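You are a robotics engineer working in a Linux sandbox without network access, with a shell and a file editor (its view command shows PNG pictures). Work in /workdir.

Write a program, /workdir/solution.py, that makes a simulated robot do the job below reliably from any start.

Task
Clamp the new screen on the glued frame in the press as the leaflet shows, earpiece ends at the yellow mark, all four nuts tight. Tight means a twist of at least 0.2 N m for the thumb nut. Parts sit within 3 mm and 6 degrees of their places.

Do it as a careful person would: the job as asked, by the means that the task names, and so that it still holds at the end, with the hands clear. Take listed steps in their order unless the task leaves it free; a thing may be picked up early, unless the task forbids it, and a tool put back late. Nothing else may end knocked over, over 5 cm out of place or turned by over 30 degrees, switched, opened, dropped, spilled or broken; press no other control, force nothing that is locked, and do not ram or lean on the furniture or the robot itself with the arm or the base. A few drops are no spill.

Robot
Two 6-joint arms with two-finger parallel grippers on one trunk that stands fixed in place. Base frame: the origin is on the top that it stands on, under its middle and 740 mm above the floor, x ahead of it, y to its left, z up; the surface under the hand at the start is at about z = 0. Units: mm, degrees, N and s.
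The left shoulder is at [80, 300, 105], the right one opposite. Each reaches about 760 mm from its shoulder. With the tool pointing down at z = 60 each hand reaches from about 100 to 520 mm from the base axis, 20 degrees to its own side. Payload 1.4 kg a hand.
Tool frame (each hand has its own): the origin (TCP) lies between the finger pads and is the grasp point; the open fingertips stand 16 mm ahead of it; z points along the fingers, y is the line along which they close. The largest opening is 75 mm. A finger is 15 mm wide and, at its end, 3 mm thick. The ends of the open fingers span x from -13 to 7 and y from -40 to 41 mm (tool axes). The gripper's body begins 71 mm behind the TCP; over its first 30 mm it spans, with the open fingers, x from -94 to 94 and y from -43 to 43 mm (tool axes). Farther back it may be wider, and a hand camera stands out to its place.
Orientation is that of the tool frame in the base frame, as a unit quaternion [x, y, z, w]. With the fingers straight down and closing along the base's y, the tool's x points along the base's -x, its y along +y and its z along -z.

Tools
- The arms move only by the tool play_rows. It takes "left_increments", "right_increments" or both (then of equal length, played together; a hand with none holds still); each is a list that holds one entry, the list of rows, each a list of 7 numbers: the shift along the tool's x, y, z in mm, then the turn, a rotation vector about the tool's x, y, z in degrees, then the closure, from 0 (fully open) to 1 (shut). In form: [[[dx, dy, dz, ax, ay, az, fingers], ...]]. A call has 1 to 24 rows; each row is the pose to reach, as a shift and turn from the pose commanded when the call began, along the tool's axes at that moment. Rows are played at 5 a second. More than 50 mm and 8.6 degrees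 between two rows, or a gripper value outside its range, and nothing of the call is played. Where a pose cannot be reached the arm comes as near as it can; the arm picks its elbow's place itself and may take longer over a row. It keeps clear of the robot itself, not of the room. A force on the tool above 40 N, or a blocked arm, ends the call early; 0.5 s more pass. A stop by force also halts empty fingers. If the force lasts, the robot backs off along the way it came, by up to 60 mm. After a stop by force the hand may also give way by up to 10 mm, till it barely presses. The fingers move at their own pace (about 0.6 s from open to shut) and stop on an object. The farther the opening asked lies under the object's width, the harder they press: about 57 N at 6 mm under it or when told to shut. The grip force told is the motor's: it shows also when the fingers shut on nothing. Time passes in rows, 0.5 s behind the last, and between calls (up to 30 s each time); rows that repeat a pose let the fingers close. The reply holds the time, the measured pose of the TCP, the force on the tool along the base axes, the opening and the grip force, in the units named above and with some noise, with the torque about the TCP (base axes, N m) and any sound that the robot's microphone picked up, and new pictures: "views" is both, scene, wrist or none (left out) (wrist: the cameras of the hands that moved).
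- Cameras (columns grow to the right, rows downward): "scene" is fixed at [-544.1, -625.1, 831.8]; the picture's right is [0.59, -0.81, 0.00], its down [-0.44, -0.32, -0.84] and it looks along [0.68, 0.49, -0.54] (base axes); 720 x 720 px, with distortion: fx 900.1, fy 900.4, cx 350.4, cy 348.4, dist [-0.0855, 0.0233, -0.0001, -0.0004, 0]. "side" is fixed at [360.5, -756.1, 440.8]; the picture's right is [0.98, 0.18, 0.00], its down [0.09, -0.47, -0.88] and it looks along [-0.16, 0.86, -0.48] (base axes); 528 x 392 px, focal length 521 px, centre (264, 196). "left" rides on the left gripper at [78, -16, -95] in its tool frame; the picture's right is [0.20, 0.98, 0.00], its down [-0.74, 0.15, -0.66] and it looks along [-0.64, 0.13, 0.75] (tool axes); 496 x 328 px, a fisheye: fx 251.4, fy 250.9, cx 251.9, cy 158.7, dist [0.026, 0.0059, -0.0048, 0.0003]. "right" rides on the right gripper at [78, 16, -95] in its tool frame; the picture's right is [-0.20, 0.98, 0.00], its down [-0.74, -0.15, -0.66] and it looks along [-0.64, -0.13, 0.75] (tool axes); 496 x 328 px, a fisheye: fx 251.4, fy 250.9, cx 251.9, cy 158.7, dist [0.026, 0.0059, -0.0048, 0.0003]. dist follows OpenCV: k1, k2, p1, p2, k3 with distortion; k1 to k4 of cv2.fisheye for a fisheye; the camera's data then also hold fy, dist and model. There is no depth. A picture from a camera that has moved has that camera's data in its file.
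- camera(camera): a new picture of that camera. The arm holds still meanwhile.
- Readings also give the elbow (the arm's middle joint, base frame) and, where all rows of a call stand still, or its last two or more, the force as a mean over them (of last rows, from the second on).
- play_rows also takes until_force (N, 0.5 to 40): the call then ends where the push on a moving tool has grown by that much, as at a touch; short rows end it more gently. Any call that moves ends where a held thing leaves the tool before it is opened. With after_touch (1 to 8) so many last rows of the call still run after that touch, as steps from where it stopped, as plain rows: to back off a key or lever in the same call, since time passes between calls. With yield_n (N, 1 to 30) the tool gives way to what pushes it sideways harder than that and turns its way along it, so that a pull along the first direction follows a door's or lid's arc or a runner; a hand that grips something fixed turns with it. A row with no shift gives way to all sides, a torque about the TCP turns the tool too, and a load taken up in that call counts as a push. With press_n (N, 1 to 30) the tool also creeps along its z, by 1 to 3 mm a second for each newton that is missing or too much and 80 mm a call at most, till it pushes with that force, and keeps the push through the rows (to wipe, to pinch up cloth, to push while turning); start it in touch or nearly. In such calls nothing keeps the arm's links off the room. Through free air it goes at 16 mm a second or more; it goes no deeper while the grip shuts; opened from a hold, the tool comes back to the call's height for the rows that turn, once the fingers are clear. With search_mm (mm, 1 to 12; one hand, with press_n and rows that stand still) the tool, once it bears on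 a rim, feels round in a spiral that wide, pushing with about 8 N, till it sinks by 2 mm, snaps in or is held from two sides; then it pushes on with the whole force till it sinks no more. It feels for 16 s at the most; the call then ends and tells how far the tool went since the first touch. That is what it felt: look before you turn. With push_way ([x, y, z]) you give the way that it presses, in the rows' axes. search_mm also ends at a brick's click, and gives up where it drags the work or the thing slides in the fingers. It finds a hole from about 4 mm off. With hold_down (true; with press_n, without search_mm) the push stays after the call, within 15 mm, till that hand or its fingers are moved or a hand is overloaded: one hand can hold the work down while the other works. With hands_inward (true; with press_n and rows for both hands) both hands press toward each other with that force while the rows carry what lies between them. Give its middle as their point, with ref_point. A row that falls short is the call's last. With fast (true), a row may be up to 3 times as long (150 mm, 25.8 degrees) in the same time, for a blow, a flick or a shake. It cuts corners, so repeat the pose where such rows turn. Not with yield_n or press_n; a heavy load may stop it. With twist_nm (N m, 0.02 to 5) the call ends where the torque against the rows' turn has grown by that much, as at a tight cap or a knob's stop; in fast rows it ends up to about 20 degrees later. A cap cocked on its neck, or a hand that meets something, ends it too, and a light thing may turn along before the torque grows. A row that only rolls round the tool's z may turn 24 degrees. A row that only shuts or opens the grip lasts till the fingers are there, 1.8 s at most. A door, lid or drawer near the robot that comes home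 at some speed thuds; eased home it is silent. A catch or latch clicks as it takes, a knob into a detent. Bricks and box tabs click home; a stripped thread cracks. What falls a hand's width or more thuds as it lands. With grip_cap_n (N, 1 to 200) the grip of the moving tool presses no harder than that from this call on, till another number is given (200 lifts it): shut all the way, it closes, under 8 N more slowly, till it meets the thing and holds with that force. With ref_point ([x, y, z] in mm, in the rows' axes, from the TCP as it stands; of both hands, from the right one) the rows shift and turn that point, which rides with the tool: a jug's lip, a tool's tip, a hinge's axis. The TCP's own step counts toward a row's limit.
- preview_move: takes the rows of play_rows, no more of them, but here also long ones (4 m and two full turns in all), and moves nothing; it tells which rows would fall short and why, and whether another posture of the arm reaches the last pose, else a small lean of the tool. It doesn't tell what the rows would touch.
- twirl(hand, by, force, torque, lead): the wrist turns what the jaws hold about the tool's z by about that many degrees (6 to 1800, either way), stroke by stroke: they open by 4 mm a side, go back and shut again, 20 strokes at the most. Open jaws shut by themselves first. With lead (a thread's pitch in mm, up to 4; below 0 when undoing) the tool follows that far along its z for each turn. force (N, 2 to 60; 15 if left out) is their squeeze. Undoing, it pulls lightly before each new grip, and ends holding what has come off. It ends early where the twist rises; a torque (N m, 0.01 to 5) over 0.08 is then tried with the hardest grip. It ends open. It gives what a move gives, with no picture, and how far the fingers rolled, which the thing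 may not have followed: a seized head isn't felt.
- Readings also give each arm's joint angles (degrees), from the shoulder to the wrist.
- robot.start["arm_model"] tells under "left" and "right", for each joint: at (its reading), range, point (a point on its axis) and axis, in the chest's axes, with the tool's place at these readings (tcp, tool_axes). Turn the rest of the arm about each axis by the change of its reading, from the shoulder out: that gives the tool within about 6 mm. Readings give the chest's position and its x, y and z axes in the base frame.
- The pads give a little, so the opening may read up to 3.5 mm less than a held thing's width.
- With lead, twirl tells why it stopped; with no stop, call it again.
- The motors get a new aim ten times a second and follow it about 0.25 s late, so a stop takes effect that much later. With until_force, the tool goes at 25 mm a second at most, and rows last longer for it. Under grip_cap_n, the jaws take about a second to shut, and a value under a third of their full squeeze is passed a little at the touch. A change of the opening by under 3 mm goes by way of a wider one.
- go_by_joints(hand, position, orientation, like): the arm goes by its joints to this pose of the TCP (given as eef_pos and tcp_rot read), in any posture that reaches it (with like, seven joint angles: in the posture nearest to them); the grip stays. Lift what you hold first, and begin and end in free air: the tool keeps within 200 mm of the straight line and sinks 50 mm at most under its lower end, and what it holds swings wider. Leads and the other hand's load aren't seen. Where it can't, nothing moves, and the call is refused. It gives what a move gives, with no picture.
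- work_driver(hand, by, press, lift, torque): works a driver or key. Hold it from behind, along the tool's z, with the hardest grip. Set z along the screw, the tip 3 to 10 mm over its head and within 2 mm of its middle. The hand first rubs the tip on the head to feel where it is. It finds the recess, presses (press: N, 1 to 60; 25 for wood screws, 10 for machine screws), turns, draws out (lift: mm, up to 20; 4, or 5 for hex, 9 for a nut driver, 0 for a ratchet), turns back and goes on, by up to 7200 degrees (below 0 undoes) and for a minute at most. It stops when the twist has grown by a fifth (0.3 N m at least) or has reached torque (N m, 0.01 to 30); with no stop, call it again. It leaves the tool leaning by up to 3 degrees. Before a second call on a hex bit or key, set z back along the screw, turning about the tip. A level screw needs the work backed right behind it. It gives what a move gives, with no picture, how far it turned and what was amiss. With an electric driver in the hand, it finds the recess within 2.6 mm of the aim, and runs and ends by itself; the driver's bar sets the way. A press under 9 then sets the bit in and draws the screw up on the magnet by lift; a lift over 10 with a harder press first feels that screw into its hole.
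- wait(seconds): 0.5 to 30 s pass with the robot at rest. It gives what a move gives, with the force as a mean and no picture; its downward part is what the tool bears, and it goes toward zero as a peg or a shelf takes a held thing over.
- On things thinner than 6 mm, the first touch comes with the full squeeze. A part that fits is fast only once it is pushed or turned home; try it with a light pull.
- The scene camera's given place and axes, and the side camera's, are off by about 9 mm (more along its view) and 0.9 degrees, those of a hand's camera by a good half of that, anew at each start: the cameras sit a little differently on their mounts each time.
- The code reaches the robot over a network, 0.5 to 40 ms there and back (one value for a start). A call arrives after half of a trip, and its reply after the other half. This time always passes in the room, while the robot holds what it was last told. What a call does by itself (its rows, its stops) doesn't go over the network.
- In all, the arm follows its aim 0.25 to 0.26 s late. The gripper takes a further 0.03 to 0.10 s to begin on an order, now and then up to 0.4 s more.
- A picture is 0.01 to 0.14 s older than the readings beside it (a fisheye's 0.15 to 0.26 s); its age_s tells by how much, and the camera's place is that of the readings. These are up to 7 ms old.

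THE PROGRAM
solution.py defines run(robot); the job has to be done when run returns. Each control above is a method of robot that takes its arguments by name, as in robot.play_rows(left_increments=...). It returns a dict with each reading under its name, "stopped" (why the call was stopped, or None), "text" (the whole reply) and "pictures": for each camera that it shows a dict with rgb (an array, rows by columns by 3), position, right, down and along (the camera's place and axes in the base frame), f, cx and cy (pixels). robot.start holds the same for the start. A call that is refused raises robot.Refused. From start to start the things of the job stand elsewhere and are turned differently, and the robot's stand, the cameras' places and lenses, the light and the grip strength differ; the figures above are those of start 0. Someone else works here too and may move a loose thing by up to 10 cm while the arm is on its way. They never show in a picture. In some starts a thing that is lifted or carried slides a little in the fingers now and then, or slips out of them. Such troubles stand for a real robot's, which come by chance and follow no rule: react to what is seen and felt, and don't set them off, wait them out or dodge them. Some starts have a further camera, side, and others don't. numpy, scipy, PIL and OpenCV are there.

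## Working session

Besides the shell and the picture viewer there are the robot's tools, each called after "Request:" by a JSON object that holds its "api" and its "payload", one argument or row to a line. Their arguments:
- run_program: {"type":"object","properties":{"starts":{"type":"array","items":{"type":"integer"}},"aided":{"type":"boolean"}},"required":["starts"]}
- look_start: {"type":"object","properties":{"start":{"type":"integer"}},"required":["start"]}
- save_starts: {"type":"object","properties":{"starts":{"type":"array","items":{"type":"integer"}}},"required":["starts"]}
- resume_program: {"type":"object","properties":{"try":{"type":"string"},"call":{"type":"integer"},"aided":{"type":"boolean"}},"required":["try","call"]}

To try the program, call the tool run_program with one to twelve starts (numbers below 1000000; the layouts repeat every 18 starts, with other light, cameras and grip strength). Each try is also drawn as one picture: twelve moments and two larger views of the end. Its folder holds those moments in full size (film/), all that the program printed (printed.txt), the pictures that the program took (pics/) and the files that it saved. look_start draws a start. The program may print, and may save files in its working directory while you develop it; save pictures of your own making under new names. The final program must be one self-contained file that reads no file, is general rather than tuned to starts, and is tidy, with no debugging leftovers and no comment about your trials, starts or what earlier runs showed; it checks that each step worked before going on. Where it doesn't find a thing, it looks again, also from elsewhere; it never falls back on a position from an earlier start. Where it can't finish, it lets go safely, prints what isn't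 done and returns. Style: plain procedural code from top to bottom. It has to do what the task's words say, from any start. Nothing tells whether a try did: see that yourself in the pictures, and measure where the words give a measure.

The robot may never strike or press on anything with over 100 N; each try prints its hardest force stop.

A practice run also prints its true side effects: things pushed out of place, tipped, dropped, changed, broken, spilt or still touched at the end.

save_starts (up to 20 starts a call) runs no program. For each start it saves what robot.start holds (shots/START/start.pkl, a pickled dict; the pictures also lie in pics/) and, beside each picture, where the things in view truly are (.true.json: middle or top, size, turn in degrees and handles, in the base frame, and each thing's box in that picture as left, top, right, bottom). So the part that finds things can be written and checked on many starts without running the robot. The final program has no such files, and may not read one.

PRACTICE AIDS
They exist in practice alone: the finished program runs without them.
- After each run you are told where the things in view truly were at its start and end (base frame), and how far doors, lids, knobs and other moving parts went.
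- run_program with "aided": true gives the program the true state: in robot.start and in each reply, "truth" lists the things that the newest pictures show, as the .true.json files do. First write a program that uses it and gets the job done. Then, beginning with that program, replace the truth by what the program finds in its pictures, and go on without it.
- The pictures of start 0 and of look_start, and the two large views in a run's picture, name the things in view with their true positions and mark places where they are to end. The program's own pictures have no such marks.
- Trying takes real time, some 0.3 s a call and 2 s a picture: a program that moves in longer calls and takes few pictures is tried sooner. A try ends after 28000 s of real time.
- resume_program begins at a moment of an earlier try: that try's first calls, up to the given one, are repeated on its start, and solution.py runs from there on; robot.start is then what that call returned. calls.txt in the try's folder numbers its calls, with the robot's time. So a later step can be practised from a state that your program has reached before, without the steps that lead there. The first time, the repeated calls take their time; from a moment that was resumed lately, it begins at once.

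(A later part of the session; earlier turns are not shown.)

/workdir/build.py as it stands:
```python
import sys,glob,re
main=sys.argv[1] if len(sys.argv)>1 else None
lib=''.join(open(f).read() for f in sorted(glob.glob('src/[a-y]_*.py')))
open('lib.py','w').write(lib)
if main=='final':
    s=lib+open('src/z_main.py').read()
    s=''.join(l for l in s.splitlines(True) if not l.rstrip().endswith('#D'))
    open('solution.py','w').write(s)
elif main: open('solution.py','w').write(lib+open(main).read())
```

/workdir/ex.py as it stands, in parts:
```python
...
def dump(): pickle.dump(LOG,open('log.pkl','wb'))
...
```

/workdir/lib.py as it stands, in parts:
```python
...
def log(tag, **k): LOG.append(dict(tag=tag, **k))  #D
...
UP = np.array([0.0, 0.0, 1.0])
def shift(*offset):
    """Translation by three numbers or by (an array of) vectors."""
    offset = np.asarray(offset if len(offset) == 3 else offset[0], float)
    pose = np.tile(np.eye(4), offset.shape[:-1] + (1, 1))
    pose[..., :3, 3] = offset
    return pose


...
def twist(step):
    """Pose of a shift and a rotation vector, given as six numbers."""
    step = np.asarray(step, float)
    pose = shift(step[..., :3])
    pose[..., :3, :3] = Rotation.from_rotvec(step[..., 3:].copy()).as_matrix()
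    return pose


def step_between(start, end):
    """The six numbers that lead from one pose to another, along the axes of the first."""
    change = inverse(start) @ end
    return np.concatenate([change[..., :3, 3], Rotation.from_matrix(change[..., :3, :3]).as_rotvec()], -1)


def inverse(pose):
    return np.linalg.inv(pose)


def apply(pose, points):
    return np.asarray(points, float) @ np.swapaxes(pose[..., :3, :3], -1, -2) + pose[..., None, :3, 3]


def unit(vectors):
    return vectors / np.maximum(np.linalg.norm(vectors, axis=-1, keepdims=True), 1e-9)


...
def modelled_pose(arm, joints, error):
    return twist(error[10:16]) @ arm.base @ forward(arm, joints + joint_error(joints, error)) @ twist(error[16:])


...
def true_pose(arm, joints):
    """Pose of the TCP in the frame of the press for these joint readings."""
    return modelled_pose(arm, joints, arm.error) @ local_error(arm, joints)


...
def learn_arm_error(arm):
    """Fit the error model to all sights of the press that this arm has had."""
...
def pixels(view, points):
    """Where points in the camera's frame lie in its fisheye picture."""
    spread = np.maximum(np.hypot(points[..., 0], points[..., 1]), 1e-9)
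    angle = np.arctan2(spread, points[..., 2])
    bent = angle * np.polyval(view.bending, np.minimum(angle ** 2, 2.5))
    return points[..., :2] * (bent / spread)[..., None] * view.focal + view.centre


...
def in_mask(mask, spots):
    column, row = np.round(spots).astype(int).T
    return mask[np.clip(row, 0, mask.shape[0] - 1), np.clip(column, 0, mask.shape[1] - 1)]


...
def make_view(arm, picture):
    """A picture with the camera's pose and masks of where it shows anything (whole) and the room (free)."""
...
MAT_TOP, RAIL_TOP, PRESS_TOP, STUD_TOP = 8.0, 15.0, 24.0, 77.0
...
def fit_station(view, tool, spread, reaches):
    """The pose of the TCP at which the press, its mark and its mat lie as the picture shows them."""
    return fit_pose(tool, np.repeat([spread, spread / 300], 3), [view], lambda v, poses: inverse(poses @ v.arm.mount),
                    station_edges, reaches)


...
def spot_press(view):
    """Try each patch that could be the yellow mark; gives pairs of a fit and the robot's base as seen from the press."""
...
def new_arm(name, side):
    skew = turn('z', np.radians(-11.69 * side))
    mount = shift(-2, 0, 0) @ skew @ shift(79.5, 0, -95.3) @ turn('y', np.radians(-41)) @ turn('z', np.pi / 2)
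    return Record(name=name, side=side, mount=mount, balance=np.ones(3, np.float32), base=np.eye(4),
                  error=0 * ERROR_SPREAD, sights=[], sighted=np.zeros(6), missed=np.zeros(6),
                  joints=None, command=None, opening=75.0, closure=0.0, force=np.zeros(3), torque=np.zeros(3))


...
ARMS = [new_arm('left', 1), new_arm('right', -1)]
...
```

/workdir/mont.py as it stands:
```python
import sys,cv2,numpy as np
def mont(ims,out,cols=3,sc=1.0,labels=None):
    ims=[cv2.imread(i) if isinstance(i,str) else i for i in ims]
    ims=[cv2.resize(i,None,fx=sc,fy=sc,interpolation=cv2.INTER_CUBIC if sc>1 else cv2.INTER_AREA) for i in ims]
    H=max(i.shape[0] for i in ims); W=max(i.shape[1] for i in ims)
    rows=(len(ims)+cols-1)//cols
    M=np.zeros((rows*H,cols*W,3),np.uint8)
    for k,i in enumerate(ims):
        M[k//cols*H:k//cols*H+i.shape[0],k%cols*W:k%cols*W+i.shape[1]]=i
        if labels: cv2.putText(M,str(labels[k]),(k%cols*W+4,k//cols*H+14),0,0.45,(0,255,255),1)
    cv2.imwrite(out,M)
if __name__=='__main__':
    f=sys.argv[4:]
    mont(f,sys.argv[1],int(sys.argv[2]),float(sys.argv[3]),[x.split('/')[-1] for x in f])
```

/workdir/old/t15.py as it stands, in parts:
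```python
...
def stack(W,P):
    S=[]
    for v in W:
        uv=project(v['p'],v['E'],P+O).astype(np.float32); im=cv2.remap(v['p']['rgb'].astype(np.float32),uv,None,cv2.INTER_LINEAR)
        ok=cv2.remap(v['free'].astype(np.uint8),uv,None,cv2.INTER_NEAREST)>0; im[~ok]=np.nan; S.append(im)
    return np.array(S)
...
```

View /workdir/v/a.png

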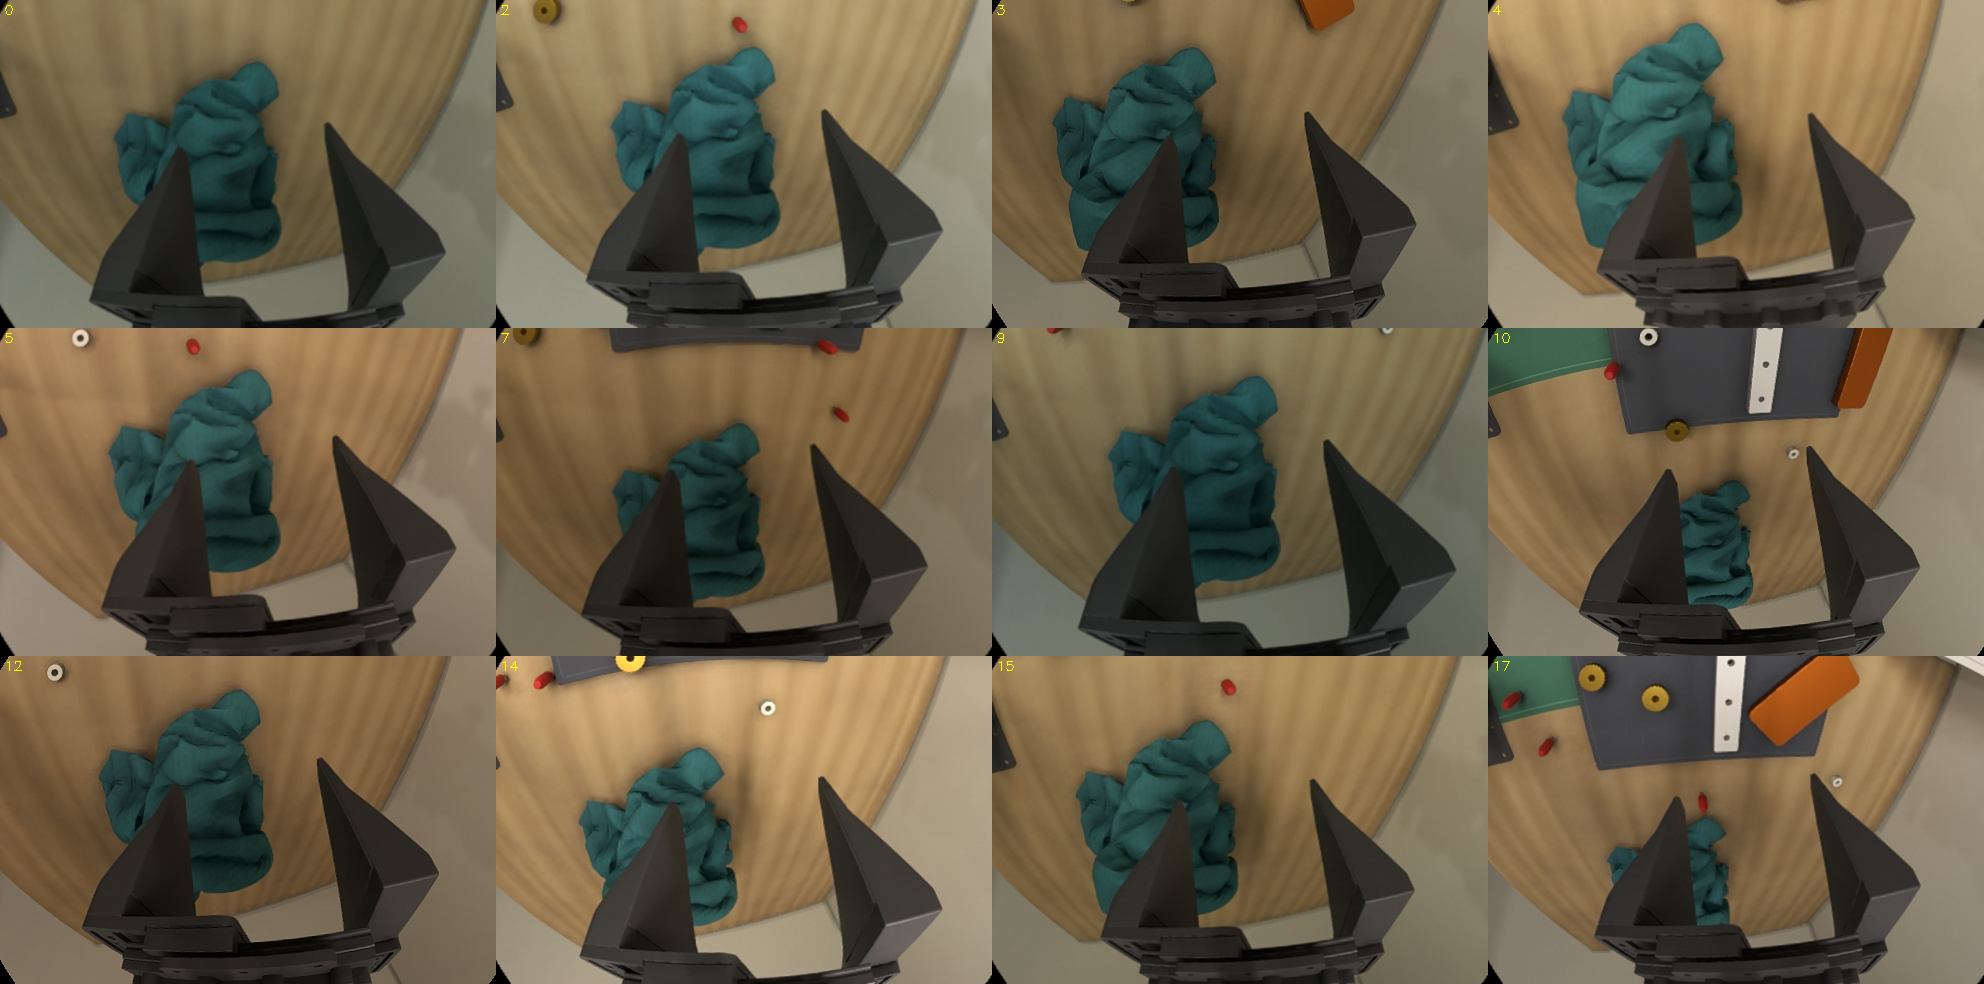

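```bash
cd /workdir && cat >> src/b_vision.py <<'E'


def take_bearings(view, spread=3.0, reaches=(6, 4, 3, 2), least=45):
    """Correct the camera's pose in a view, and the arm's error model, by what the view shows of the station."""
    arm = view.arm
    fit = fit_station(view, modelled_pose(arm, view.joints, arm.error), spread, reaches)
    good = fit.matched >= least and fit.share > 0.5
    if good:
        arm.sights.append((view.joints, fit.pose))
        learn_arm_error(arm)
        arm.sighted, arm.missed = view.joints, step_between(modelled_pose(arm, view.joints, arm.error), fit.pose)
    view.camera = true_pose(arm, view.joints) @ arm.mount
    view.fit = fit  #D
    return good


def calibrate_arm(arm, views):
    """Find the press in a round of views, then the arm's errors and the camera's colour cast. False if it is not seen."""
    found = [(fit.matched, fit.pose, base, view) for view in views for fit, base in spot_press(view)]
    if not found or max(entry[0] for entry in found) < 120:
        return False
    _, pose, arm.base, first = max(found, key=lambda entry: entry[0])
    arm.sights = [(first.joints, pose)]
    learn_arm_error(arm)
    for view in sorted(views, key=lambda view: np.linalg.norm(view.joints - first.joints)):
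        take_bearings(view, 12, (14, 10, 8, 6, 4, 3, 2), 110)
    arm.sights = arm.sights[:1]
    for view in views:
        take_bearings(view)
    mat = np.stack(np.meshgrid(np.arange(-120, 121, 15), np.arange(-360, 361, 15), MAT_TOP), -1).reshape(-1, 3)
    colours = []
    for view in views:
        spots = pixels(view, apply(inverse(view.camera), mat))
        column, row = np.round(spots[in_mask(view.free, spots)]).astype(int).T
        colours.append(view.rgb[row, column])
    colours = np.vstack(colours)
    colours = colours[colours.max(1) < np.percentile(colours.max(1), 60)]
    arm.balance = (np.array([58, 60, 66]) / np.median(colours, 0)).astype(np.float32)
    for view in views:
        view.rgb *= arm.balance
    return True
E
python3 build.py; cat > off.py <<'E'
from lib import *
import lib
from mont import mont
S12=(0,2,3,4,5,7,9,10,12,14,15,17)
def load(s,run='007'):
    L=pickle.load(open(f'runs/{run}_start{s}/log.pkl','rb')); P=[e for e in L if e['tag']=='pic']; arms=[new_arm('left',1),new_arm('right',-1)]; lib.ARMS[:]=arms; out=[]
    for k,arm in enumerate(arms):
        V=[]
        for e in P[12*k+2:12*k+12]:
            arm.mount=e['mount']; arm.joints=e['q']; arm.opening=e['w']; V.append(make_view(arm,e['pic']))
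        assert calibrate_arm(arm,V); out+=V
    tr=L[0]['truth']; pad=[t for t in tr if t['name']=='bed pad'][0]['centre']; O=np.array([pad[0]-90,pad[1]-205,0])
    return arms,out,[dict(t,c=np.array(t['centre'])-O) for t in tr],O,L
def bgr(v,sc=1):
    im=np.clip(v.rgb,0,255).astype(np.uint8)[...,::-1].copy()
    return cv2.resize(im,None,fx=sc,fy=sc,interpolation=cv2.INTER_CUBIC) if sc!=1 else im
E
cat > t24.py <<'E'
from off import *
for s in S12:
    t0=time.time(); arms,V,tr,O,L=load(s)
    for a in arms:
        W=[v for v in V if v.arm is a]; r=np.array([step_between(modelled_pose(a,q,a.error),T) for q,T in a.sights])*[1,1,1,57,57,57]
        foot=(twist(a.error[10:16])@a.base@shift(60,300*a.side,0))[:3,3]+O
        print(s,a.name[0],' '.join(f'{v.fit.matched}/{v.fit.sighted}' for v in W),np.sqrt((r**2).mean(0)).round(1),foot.round(0),a.balance)
print(time.time()-t0)
E
python3 t24.py
```

```text
0 l 21/26 23/29 27/31 24/28 173/195 149/164 128/148 239/266 210/236 114/157 [0.5 0.5 0.3 0.2 0.2 0.2] [ 67. 305.  -5.] [1.02 1.03 1.18]
0 r 0/0 11/12 22/35 0/0 73/76 64/64 45/61 196/223 266/305 234/275 [0.5 0.7 1.1 0.2 0.1 0.1] [  71. -299.   -3.] [1.02 1.   1.08]
2 l 23/24 31/32 29/32 30/33 207/227 165/189 158/174 259/286 199/222 103/140 [0.4 0.6 0.3 0.2 0.1 0.2] [ 48. 301.  -3.] [0.83 0.83 0.89]
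2 r 0/0 8/9 22/32 0/0 64/69 57/61 47/60 178/195 260/298 225/270 [0.6 0.8 1.3 0.2 0.1 0.1] [  64. -299.   -3.] [0.78 0.77 0.82]
3 l 25/26 32/32 38/38 32/32 164/189 169/186 166/181 150/165 132/156 131/173 [0.6 0.6 0.2 0.2 0.1 0.1] [ 55. 297.  -2.] [0.91 0.95 1.05]
3 r 0/0 12/12 25/34 0/0 58/67 62/70 56/64 152/176 239/271 206/251 [0.3 0.7 1.1 0.2 0.1 0.1] [  51. -297.   -2.] [1.1  1.13 1.25]
4 l 28/29 36/39 120/129 35/35 167/194 204/225 192/222 150/162 112/137 103/144 [0.8 1.2 0.7 0.3 0.2 0.2] [ 53. 299.  -1.] [0.94 0.98 1.1 ]
4 r 0/0 11/12 16/27 0/0 64/72 53/59 50/54 124/139 262/307 179/221 [0.4 0.6 2.  0.2 0.2 0.1] [  68. -308.   -2.] [0.69 0.73 0.81]
5 l 21/23 28/31 27/31 27/32 177/200 149/167 147/158 247/264 217/224 120/153 [0.3 0.5 0.3 0.1 0.1 0.2] [ 48. 301.  -3.] [0.88 0.92 1.  ]
5 r 0/0 8/8 22/30 0/0 71/76 59/64 41/62 195/215 255/288 232/266 [0.5 0.5 0.6 0.1 0.1 0.1] [  50. -299.   -4.] [0.88 0.97 1.05]
7 l 22/22 29/30 31/31 28/30 144/170 132/151 147/160 266/294 249/276 156/198 [1.  0.8 0.5 0.2 0.2 0.2] [ 72. 295.  -4.] [0.92 0.92 1.02]
7 r 0/0 22/28 38/46 12/18 122/132 90/96 62/78 246/273 249/286 215/253 [1.  0.5 0.5 0.2 0.2 0.1] [  57. -298.   -3.] [1.02 1.11 1.27]
9 l 21/26 27/32 28/32 23/31 176/204 152/171 141/159 259/288 209/235 117/162 [0.5 0.6 0.5 0.2 0.1 0.2] [ 64. 299.  -3.] [0.92 0.87 0.92]
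9 r 0/0 7/8 20/30 0/0 69/71 57/60 42/58 153/182 256/290 244/273 [0.7 0.9 0.8 0.1 0.1 0.1] [  71. -296.   -4.] [1.04 0.98 1.03]
10 l 0/0 13/19 23/28 13/17 106/114 27/30 27/31 187/224 247/289 255/298 [0.4 0.1 0.9 0.1 0.  0.1] [ 70. 297.  -1.] [0.78 0.85 0.96]
10 r 19/25 36/46 47/60 26/44 127/151 120/147 120/150 262/282 203/236 159/190 [0.7 0.7 0.9 0.2 0.1 0.1] [  55. -297.   -3.] [0.95 0.98 1.06]
12 l 24/26 29/31 27/31 25/30 168/204 142/163 153/164 252/285 185/213 113/154 [0.4 1.  0.4 0.3 0.2 0.2] [ 60. 297.  -4.] [1.02 1.07 1.18]
12 r 0/0 7/7 21/28 0/0 66/74 52/64 37/61 186/217 237/281 225/262 [0.5 0.6 0.8 0.1 0.1 0.1] [  44. -298.   -3.] [1.02 1.11 1.25]
14 l 22/22 31/31 35/35 28/28 155/177 136/167 134/159 216/233 155/188 185/231 [0.8 0.4 0.3 0.2 0.1 0.1] [ 71. 297.  -4.] [0.77 0.81 0.89]
14 r 0/0 24/30 32/44 14/17 98/114 86/93 66/71 121/140 203/234 201/250 [0.6 0.7 0.8 0.2 0.2 0.1] [  52. -298.   -3.] [0.68 0.72 0.8 ]
15 l 26/27 29/31 39/40 29/31 155/189 143/173 163/179 181/199 128/161 146/188 [0.9 0.8 0.7 0.2 0.1 0.2] [ 66. 296.  -3.] [1.02 1.03 1.2 ]
15 r 0/0 14/19 26/38 0/0 64/71 59/65 56/62 118/154 251/287 215/254 [0.6 1.4 0.7 0.2 0.1 0. ] [  71. -296.   -2.] [0.94 0.98 1.12]
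17 l 3/3 25/25 31/31 18/18 135/137 48/49 32/33 167/186 232/277 237/276 [0.7 0.3 0.4 0.1 0.1 0.1] [ 71. 297.  -2.] [0.84 0.92 1.06]
17 r 32/33 43/53 50/62 41/45 127/144 128/144 125/150 192/219 184/205 194/230 [0.9 0.5 0.8 0.2 0.2 0.1] [  70. -296.   -4.] [0.86 0.9  0.96]
1.4394776821136475
```

```bash
cd /workdir && cat > t25.py <<'E'
from off import *
D={s:load(s)[:4] for s in S12}; pickle.dump(D,open('v/survey.pkl','wb'))
ims=[];lab=[]
for s,k in((0,18),(3,19),(4,19),(14,18),(7,8),(17,16)):
    ims.append(bgr(D[s][1][k])); lab.append(s)
mont(ims,'v/a.png',3,1.33,lab)
E
python3 t25.py
```

```text
(no output)
```

View /workdir/v/a.png

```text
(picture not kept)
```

```bash
cd /workdir && cat > t26.py <<'E'
from off import *
D=pickle.load(open('v/survey.pkl','rb')); C={}
for s,(arms,V,tr,O) in D.items():
    for v in V:
        for t in tr:
            n=t['name'].split()[-1]; c=t['c']+{'peg':[0,0,6],'spacer':[0,0,4]}.get(n,[0,0,3])
            if t['tilt']>30: continue
            Xc=apply(inverse(v.camera),[c]); u=pixels(v,Xc)
            if np.linalg.norm(Xc)<400 and in_mask(v.free,u)[0]:
                x,y=np.round(u[0]).astype(int); p=v.rgb[max(y-3,0):y+4,max(x-3,0):x+4].reshape(-1,3)
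                key={'peg':p[:,0]-p[:,1],'spacer':p.min(1),'bar':p[:,2]-p[:,0]}.get(n,p.sum(1)); C.setdefault(n,[]).append(p[np.argsort(key)[len(p)*3//4]])
        for n,pts in dict(wood=[(0,-420,0),(-200,-330,0),(200,-330,0),(-200,330,0),(200,330,0)],gmat=[(-200,0,0),(-180,150,0)],mat=[(-100,50,8),(0,-115,8),(0,330,8)],press=[(0,0,24)]).items():
            Xc=apply(inverse(v.camera),pts); u=pixels(v,Xc); ok=in_mask(v.free,u)&(np.linalg.norm(Xc,axis=1)<400)
            for x,y in np.round(u[ok]).astype(int): C.setdefault(n,[]).append(v.rgb[y,x])
for n,c in C.items():
    c=np.array(c); m=c.max(1); print(n,len(c),'max',np.percentile(m,[3,50,97]).round(),*[f'{k} {np.percentile(c[:,i]/m,[3,50,97]).round(2)}' for i,k in enumerate('rgb')])
v=D[3][1][19]
for x,y in((1048,55),(1190,98),(1040,170),(1045,185)): print(v.rgb[int(y/1.33),int((x-660)/1.33)].round())
v=D[4][1][19]
for x,y in((1693,100),(1815,148),(1705,268)): print(v.rgb[int(y/1.33),int((x-1320)/1.33)].round())
v=D[7][1][8]
for x,y in((842,570),(763,538)): print(v.rgb[int((y-436)/1.33),int((x-660)/1.33)].round())
E
python3 t26.py
```

```text
bar 102 max [105. 143. 175.] r [0.3  0.36 0.53] g [0.52 0.55 0.65] b [1. 1. 1.]
wood 230 max [108. 143. 177.] r [1. 1. 1.] g [0.82 0.85 0.88] b [0.58 0.62 0.68]
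mat 184 max [48. 67. 96.] r [0.84 0.87 0.94] g [0.88 0.9  0.95] b [1. 1. 1.]
frame 59 max [ 42.  54. 126.] r [0.9  0.93 0.96] g [0.91 0.93 0.95] b [1. 1. 1.]
screen 43 max [ 24.  61. 209.] r [0.91 0.96 1.  ] g [0.91 0.95 0.98] b [0.87 1.   1.  ]
gmat 118 max [ 80. 103. 126.] r [0.61 0.62 0.64] g [1. 1. 1.] b [0.83 0.84 0.86]
pad 56 max [ 85. 110. 126.] r [0.43 0.45 0.49] g [1. 1. 1.] b [0.61 0.63 0.66]
peg 327 max [ 73. 115. 177.] r [1. 1. 1.] g [0.19 0.25 0.48] b [0.15 0.21 0.48]
press 81 max [ 99. 122. 208.] r [0.89 0.92 0.97] g [0.91 0.94 0.97] b [1. 1. 1.]
plate 60 max [106. 141. 216.] r [1. 1. 1.] g [0.49 0.51 0.57] b [0.1  0.15 0.2 ]
spacer 192 max [134. 191. 235.] r [0.9 1.  1. ] g [0.95 0.99 1.  ] b [0.9  0.98 1.  ]
nut 5 max [ 84. 159. 171.] r [1. 1. 1.] g [0.78 0.81 0.82] b [0.27 0.31 0.36]
[271. 269. 163.]
[137. 109.  36.]
[89. 69. 27.]
[45. 53. 15.]
[176. 187. 121.]
[130. 105.  38.]
[176. 187. 177.]
[79. 64. 24.]
[43. 32.  2.]
```

```bash
cd /workdir && cat > t27.py <<'E'
from off import *
D=pickle.load(open('v/survey.pkl','rb')); R=[]
for s,(arms,V,tr,O) in D.items():
    for v in V:
        for t in tr:
            if 'peg' in t['name'] and t['tilt']>80:
                Xc=apply(inverse(v.camera),[t['c']]); u=pixels(v,Xc)
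                if in_mask(v.free,u)[0]: R.append((np.linalg.norm(Xc),v,t))
R.sort(key=lambda r:r[0]); ims=[]
def patch(v,c,e1,e2,n=25,sc=6):
    a,b=np.meshgrid(np.arange(-n,n,1/sc),np.arange(n,-n,-1/sc)); P=c+a[...,None]*e1+b[...,None]*e2
    im=cv2.remap(v.rgb,pixels(v,apply(inverse(v.camera),P)).astype(np.float32),None,cv2.INTER_CUBIC); im=np.clip(im*1.3,0,255).astype(np.uint8)[...,::-1].copy()
    for k in range(0,2*n*sc,5*sc): im[k,::6]=im[::6,k]=(0,255,255)
    return im
for d,v,t in R[:3]:
    w=unit(t['c']-v.camera[:3,3]); a=np.radians(t['yaw']); e1=unit(np.cross(w,[np.cos(a),np.sin(a),0])); print(d,t['tilt'],w); ims.append(patch(v,t['c'],np.array([1.,0,0]),np.array([0,1.,0])))
R=[]
for s,(arms,V,tr,O) in D.items():
    for v in V:
        for t in tr:
            if 'peg' in t['name'] and t['tilt']<3:
                Xc=apply(inverse(v.camera),[t['c']]); u=pixels(v,Xc); w=unit(t['c']-v.camera[:3,3])
                if in_mask(v.free,u)[0] and w[2]>-.7: R.append((np.linalg.norm(Xc),v,t,w))
R.sort(key=lambda r:r[0])
for d,v,t,w in R[:3]: ims.append(patch(v,t['c'],unit(np.cross(w,UP)),UP))
mont(ims,'v/a.png',6,1)
L=pickle.load(open('runs/007_start2/log.pkl','rb')); P=[e for e in L if e['tag']=='pic'][24:]
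mont([np.clip(e['pic']['rgb'][:230,100:400,::-1]**0.8*3.3,0,255).astype(np.uint8) for e in P[:6]],'v/b.png',3,2.1)
E
python3 t27.py
```

```text
284.76575014613144 90 [-0.27 -0.24 -0.93]
290.03501142845045 98 [-0.09 -0.27 -0.96]
311.37509720922077 98 [-0.08  0.53 -0.85]
```

View /workdir/v/a.png

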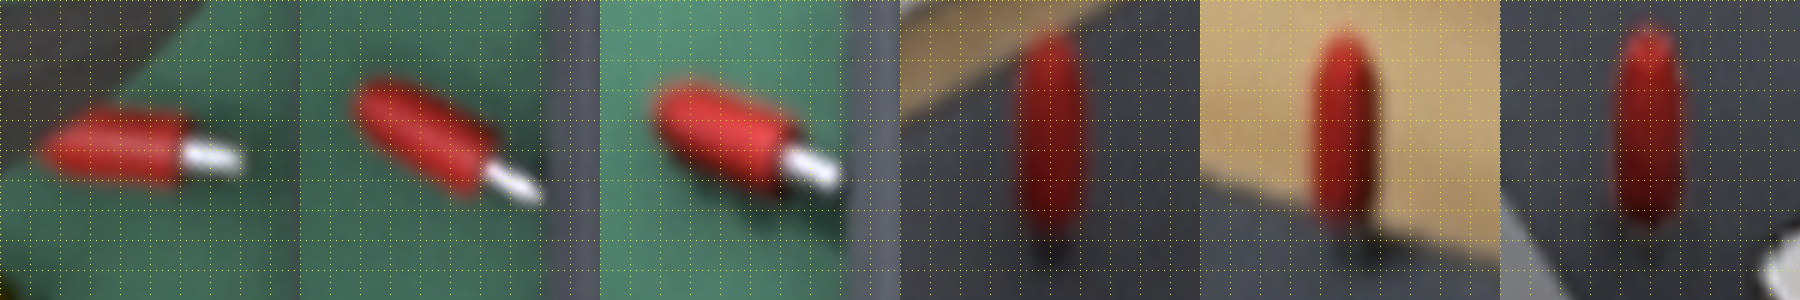

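View /workdir/v/b.png

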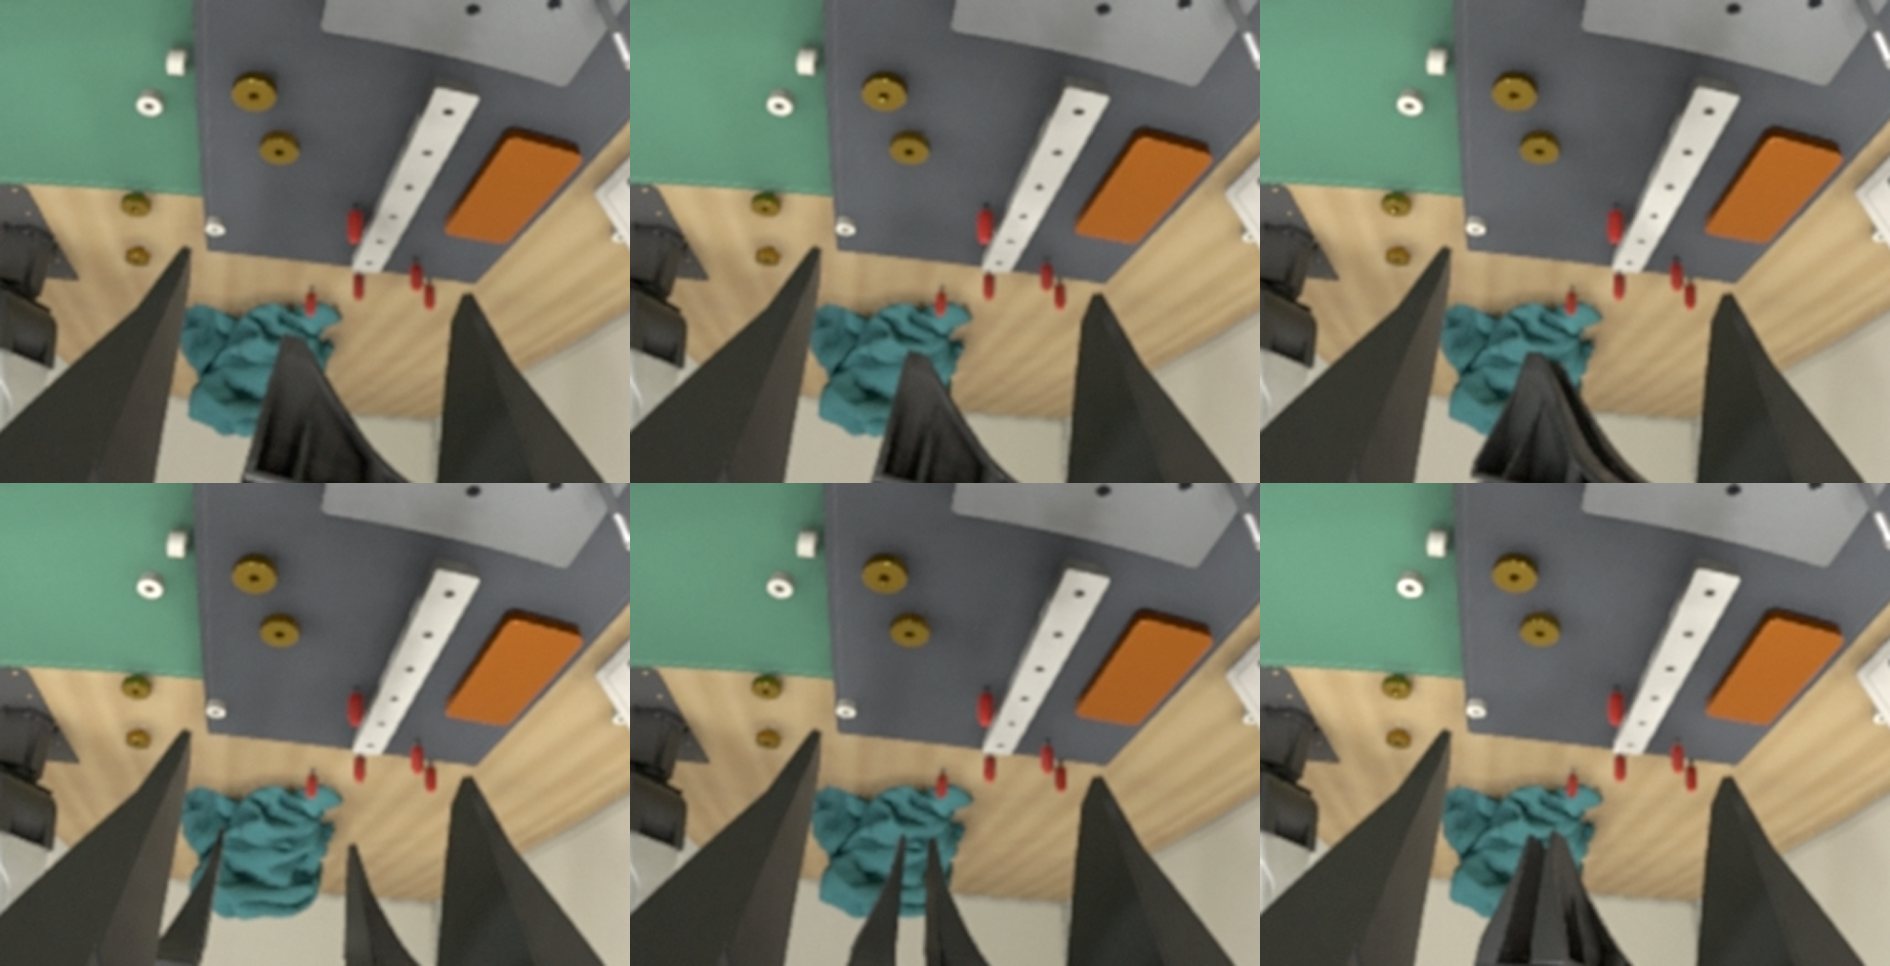

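```bash
cd /workdir && cat > t28.py <<'E'
from off import *
ims=[]
for s in (2,14):
  arms,V,tr,O,L=load(s); P=[e for e in L if e['tag']=='pic'][24:]; Ot=[e for e in L if e['tag']=='other']; a,b=arms
  for k,pl in ((0,'xz+'),(1,'xz+'),(3,'yz'),(4,'yz')):
    e=P[k]; a.joints=e['q']; a.opening=e['w']; v=make_view(a,e['pic']); take_bearings(v); T=true_pose(b,Ot[k]['q']); w=Ot[k]['w']; sc=3
    u,z=np.meshgrid(np.arange(-100,60,1/sc) if pl!='yz' else np.arange(-80,80,1/sc),np.arange(-130,30,1/sc))
    X=np.dstack([u,0*u+w/2+3,z]) if pl!='yz' else np.dstack([0*u-5,u,z])
    im=cv2.remap(v.rgb,pixels(v,apply(inverse(v.camera)@T,X)).astype(np.float32),None,cv2.INTER_CUBIC); im=np.clip(np.abs(im)**0.7*6,0,255).astype(np.uint8)[...,::-1].copy()
    for j in range(0,160,10):
        im[j*sc,::6]=im[::6,j*sc]=(0,255,255)
        if j%20==0: cv2.putText(im,str(int(round(u[0,j*sc]))),(j*sc,470),0,.35,(0,0,255)); cv2.putText(im,str(int(round(z[j*sc+30,0]))),(0,j*sc+30),0,.35,(0,0,255))
    ims.append(im)
mont(ims,'v/a.png',4,1)
E
python3 t28.py
```

```text
(no output)
```

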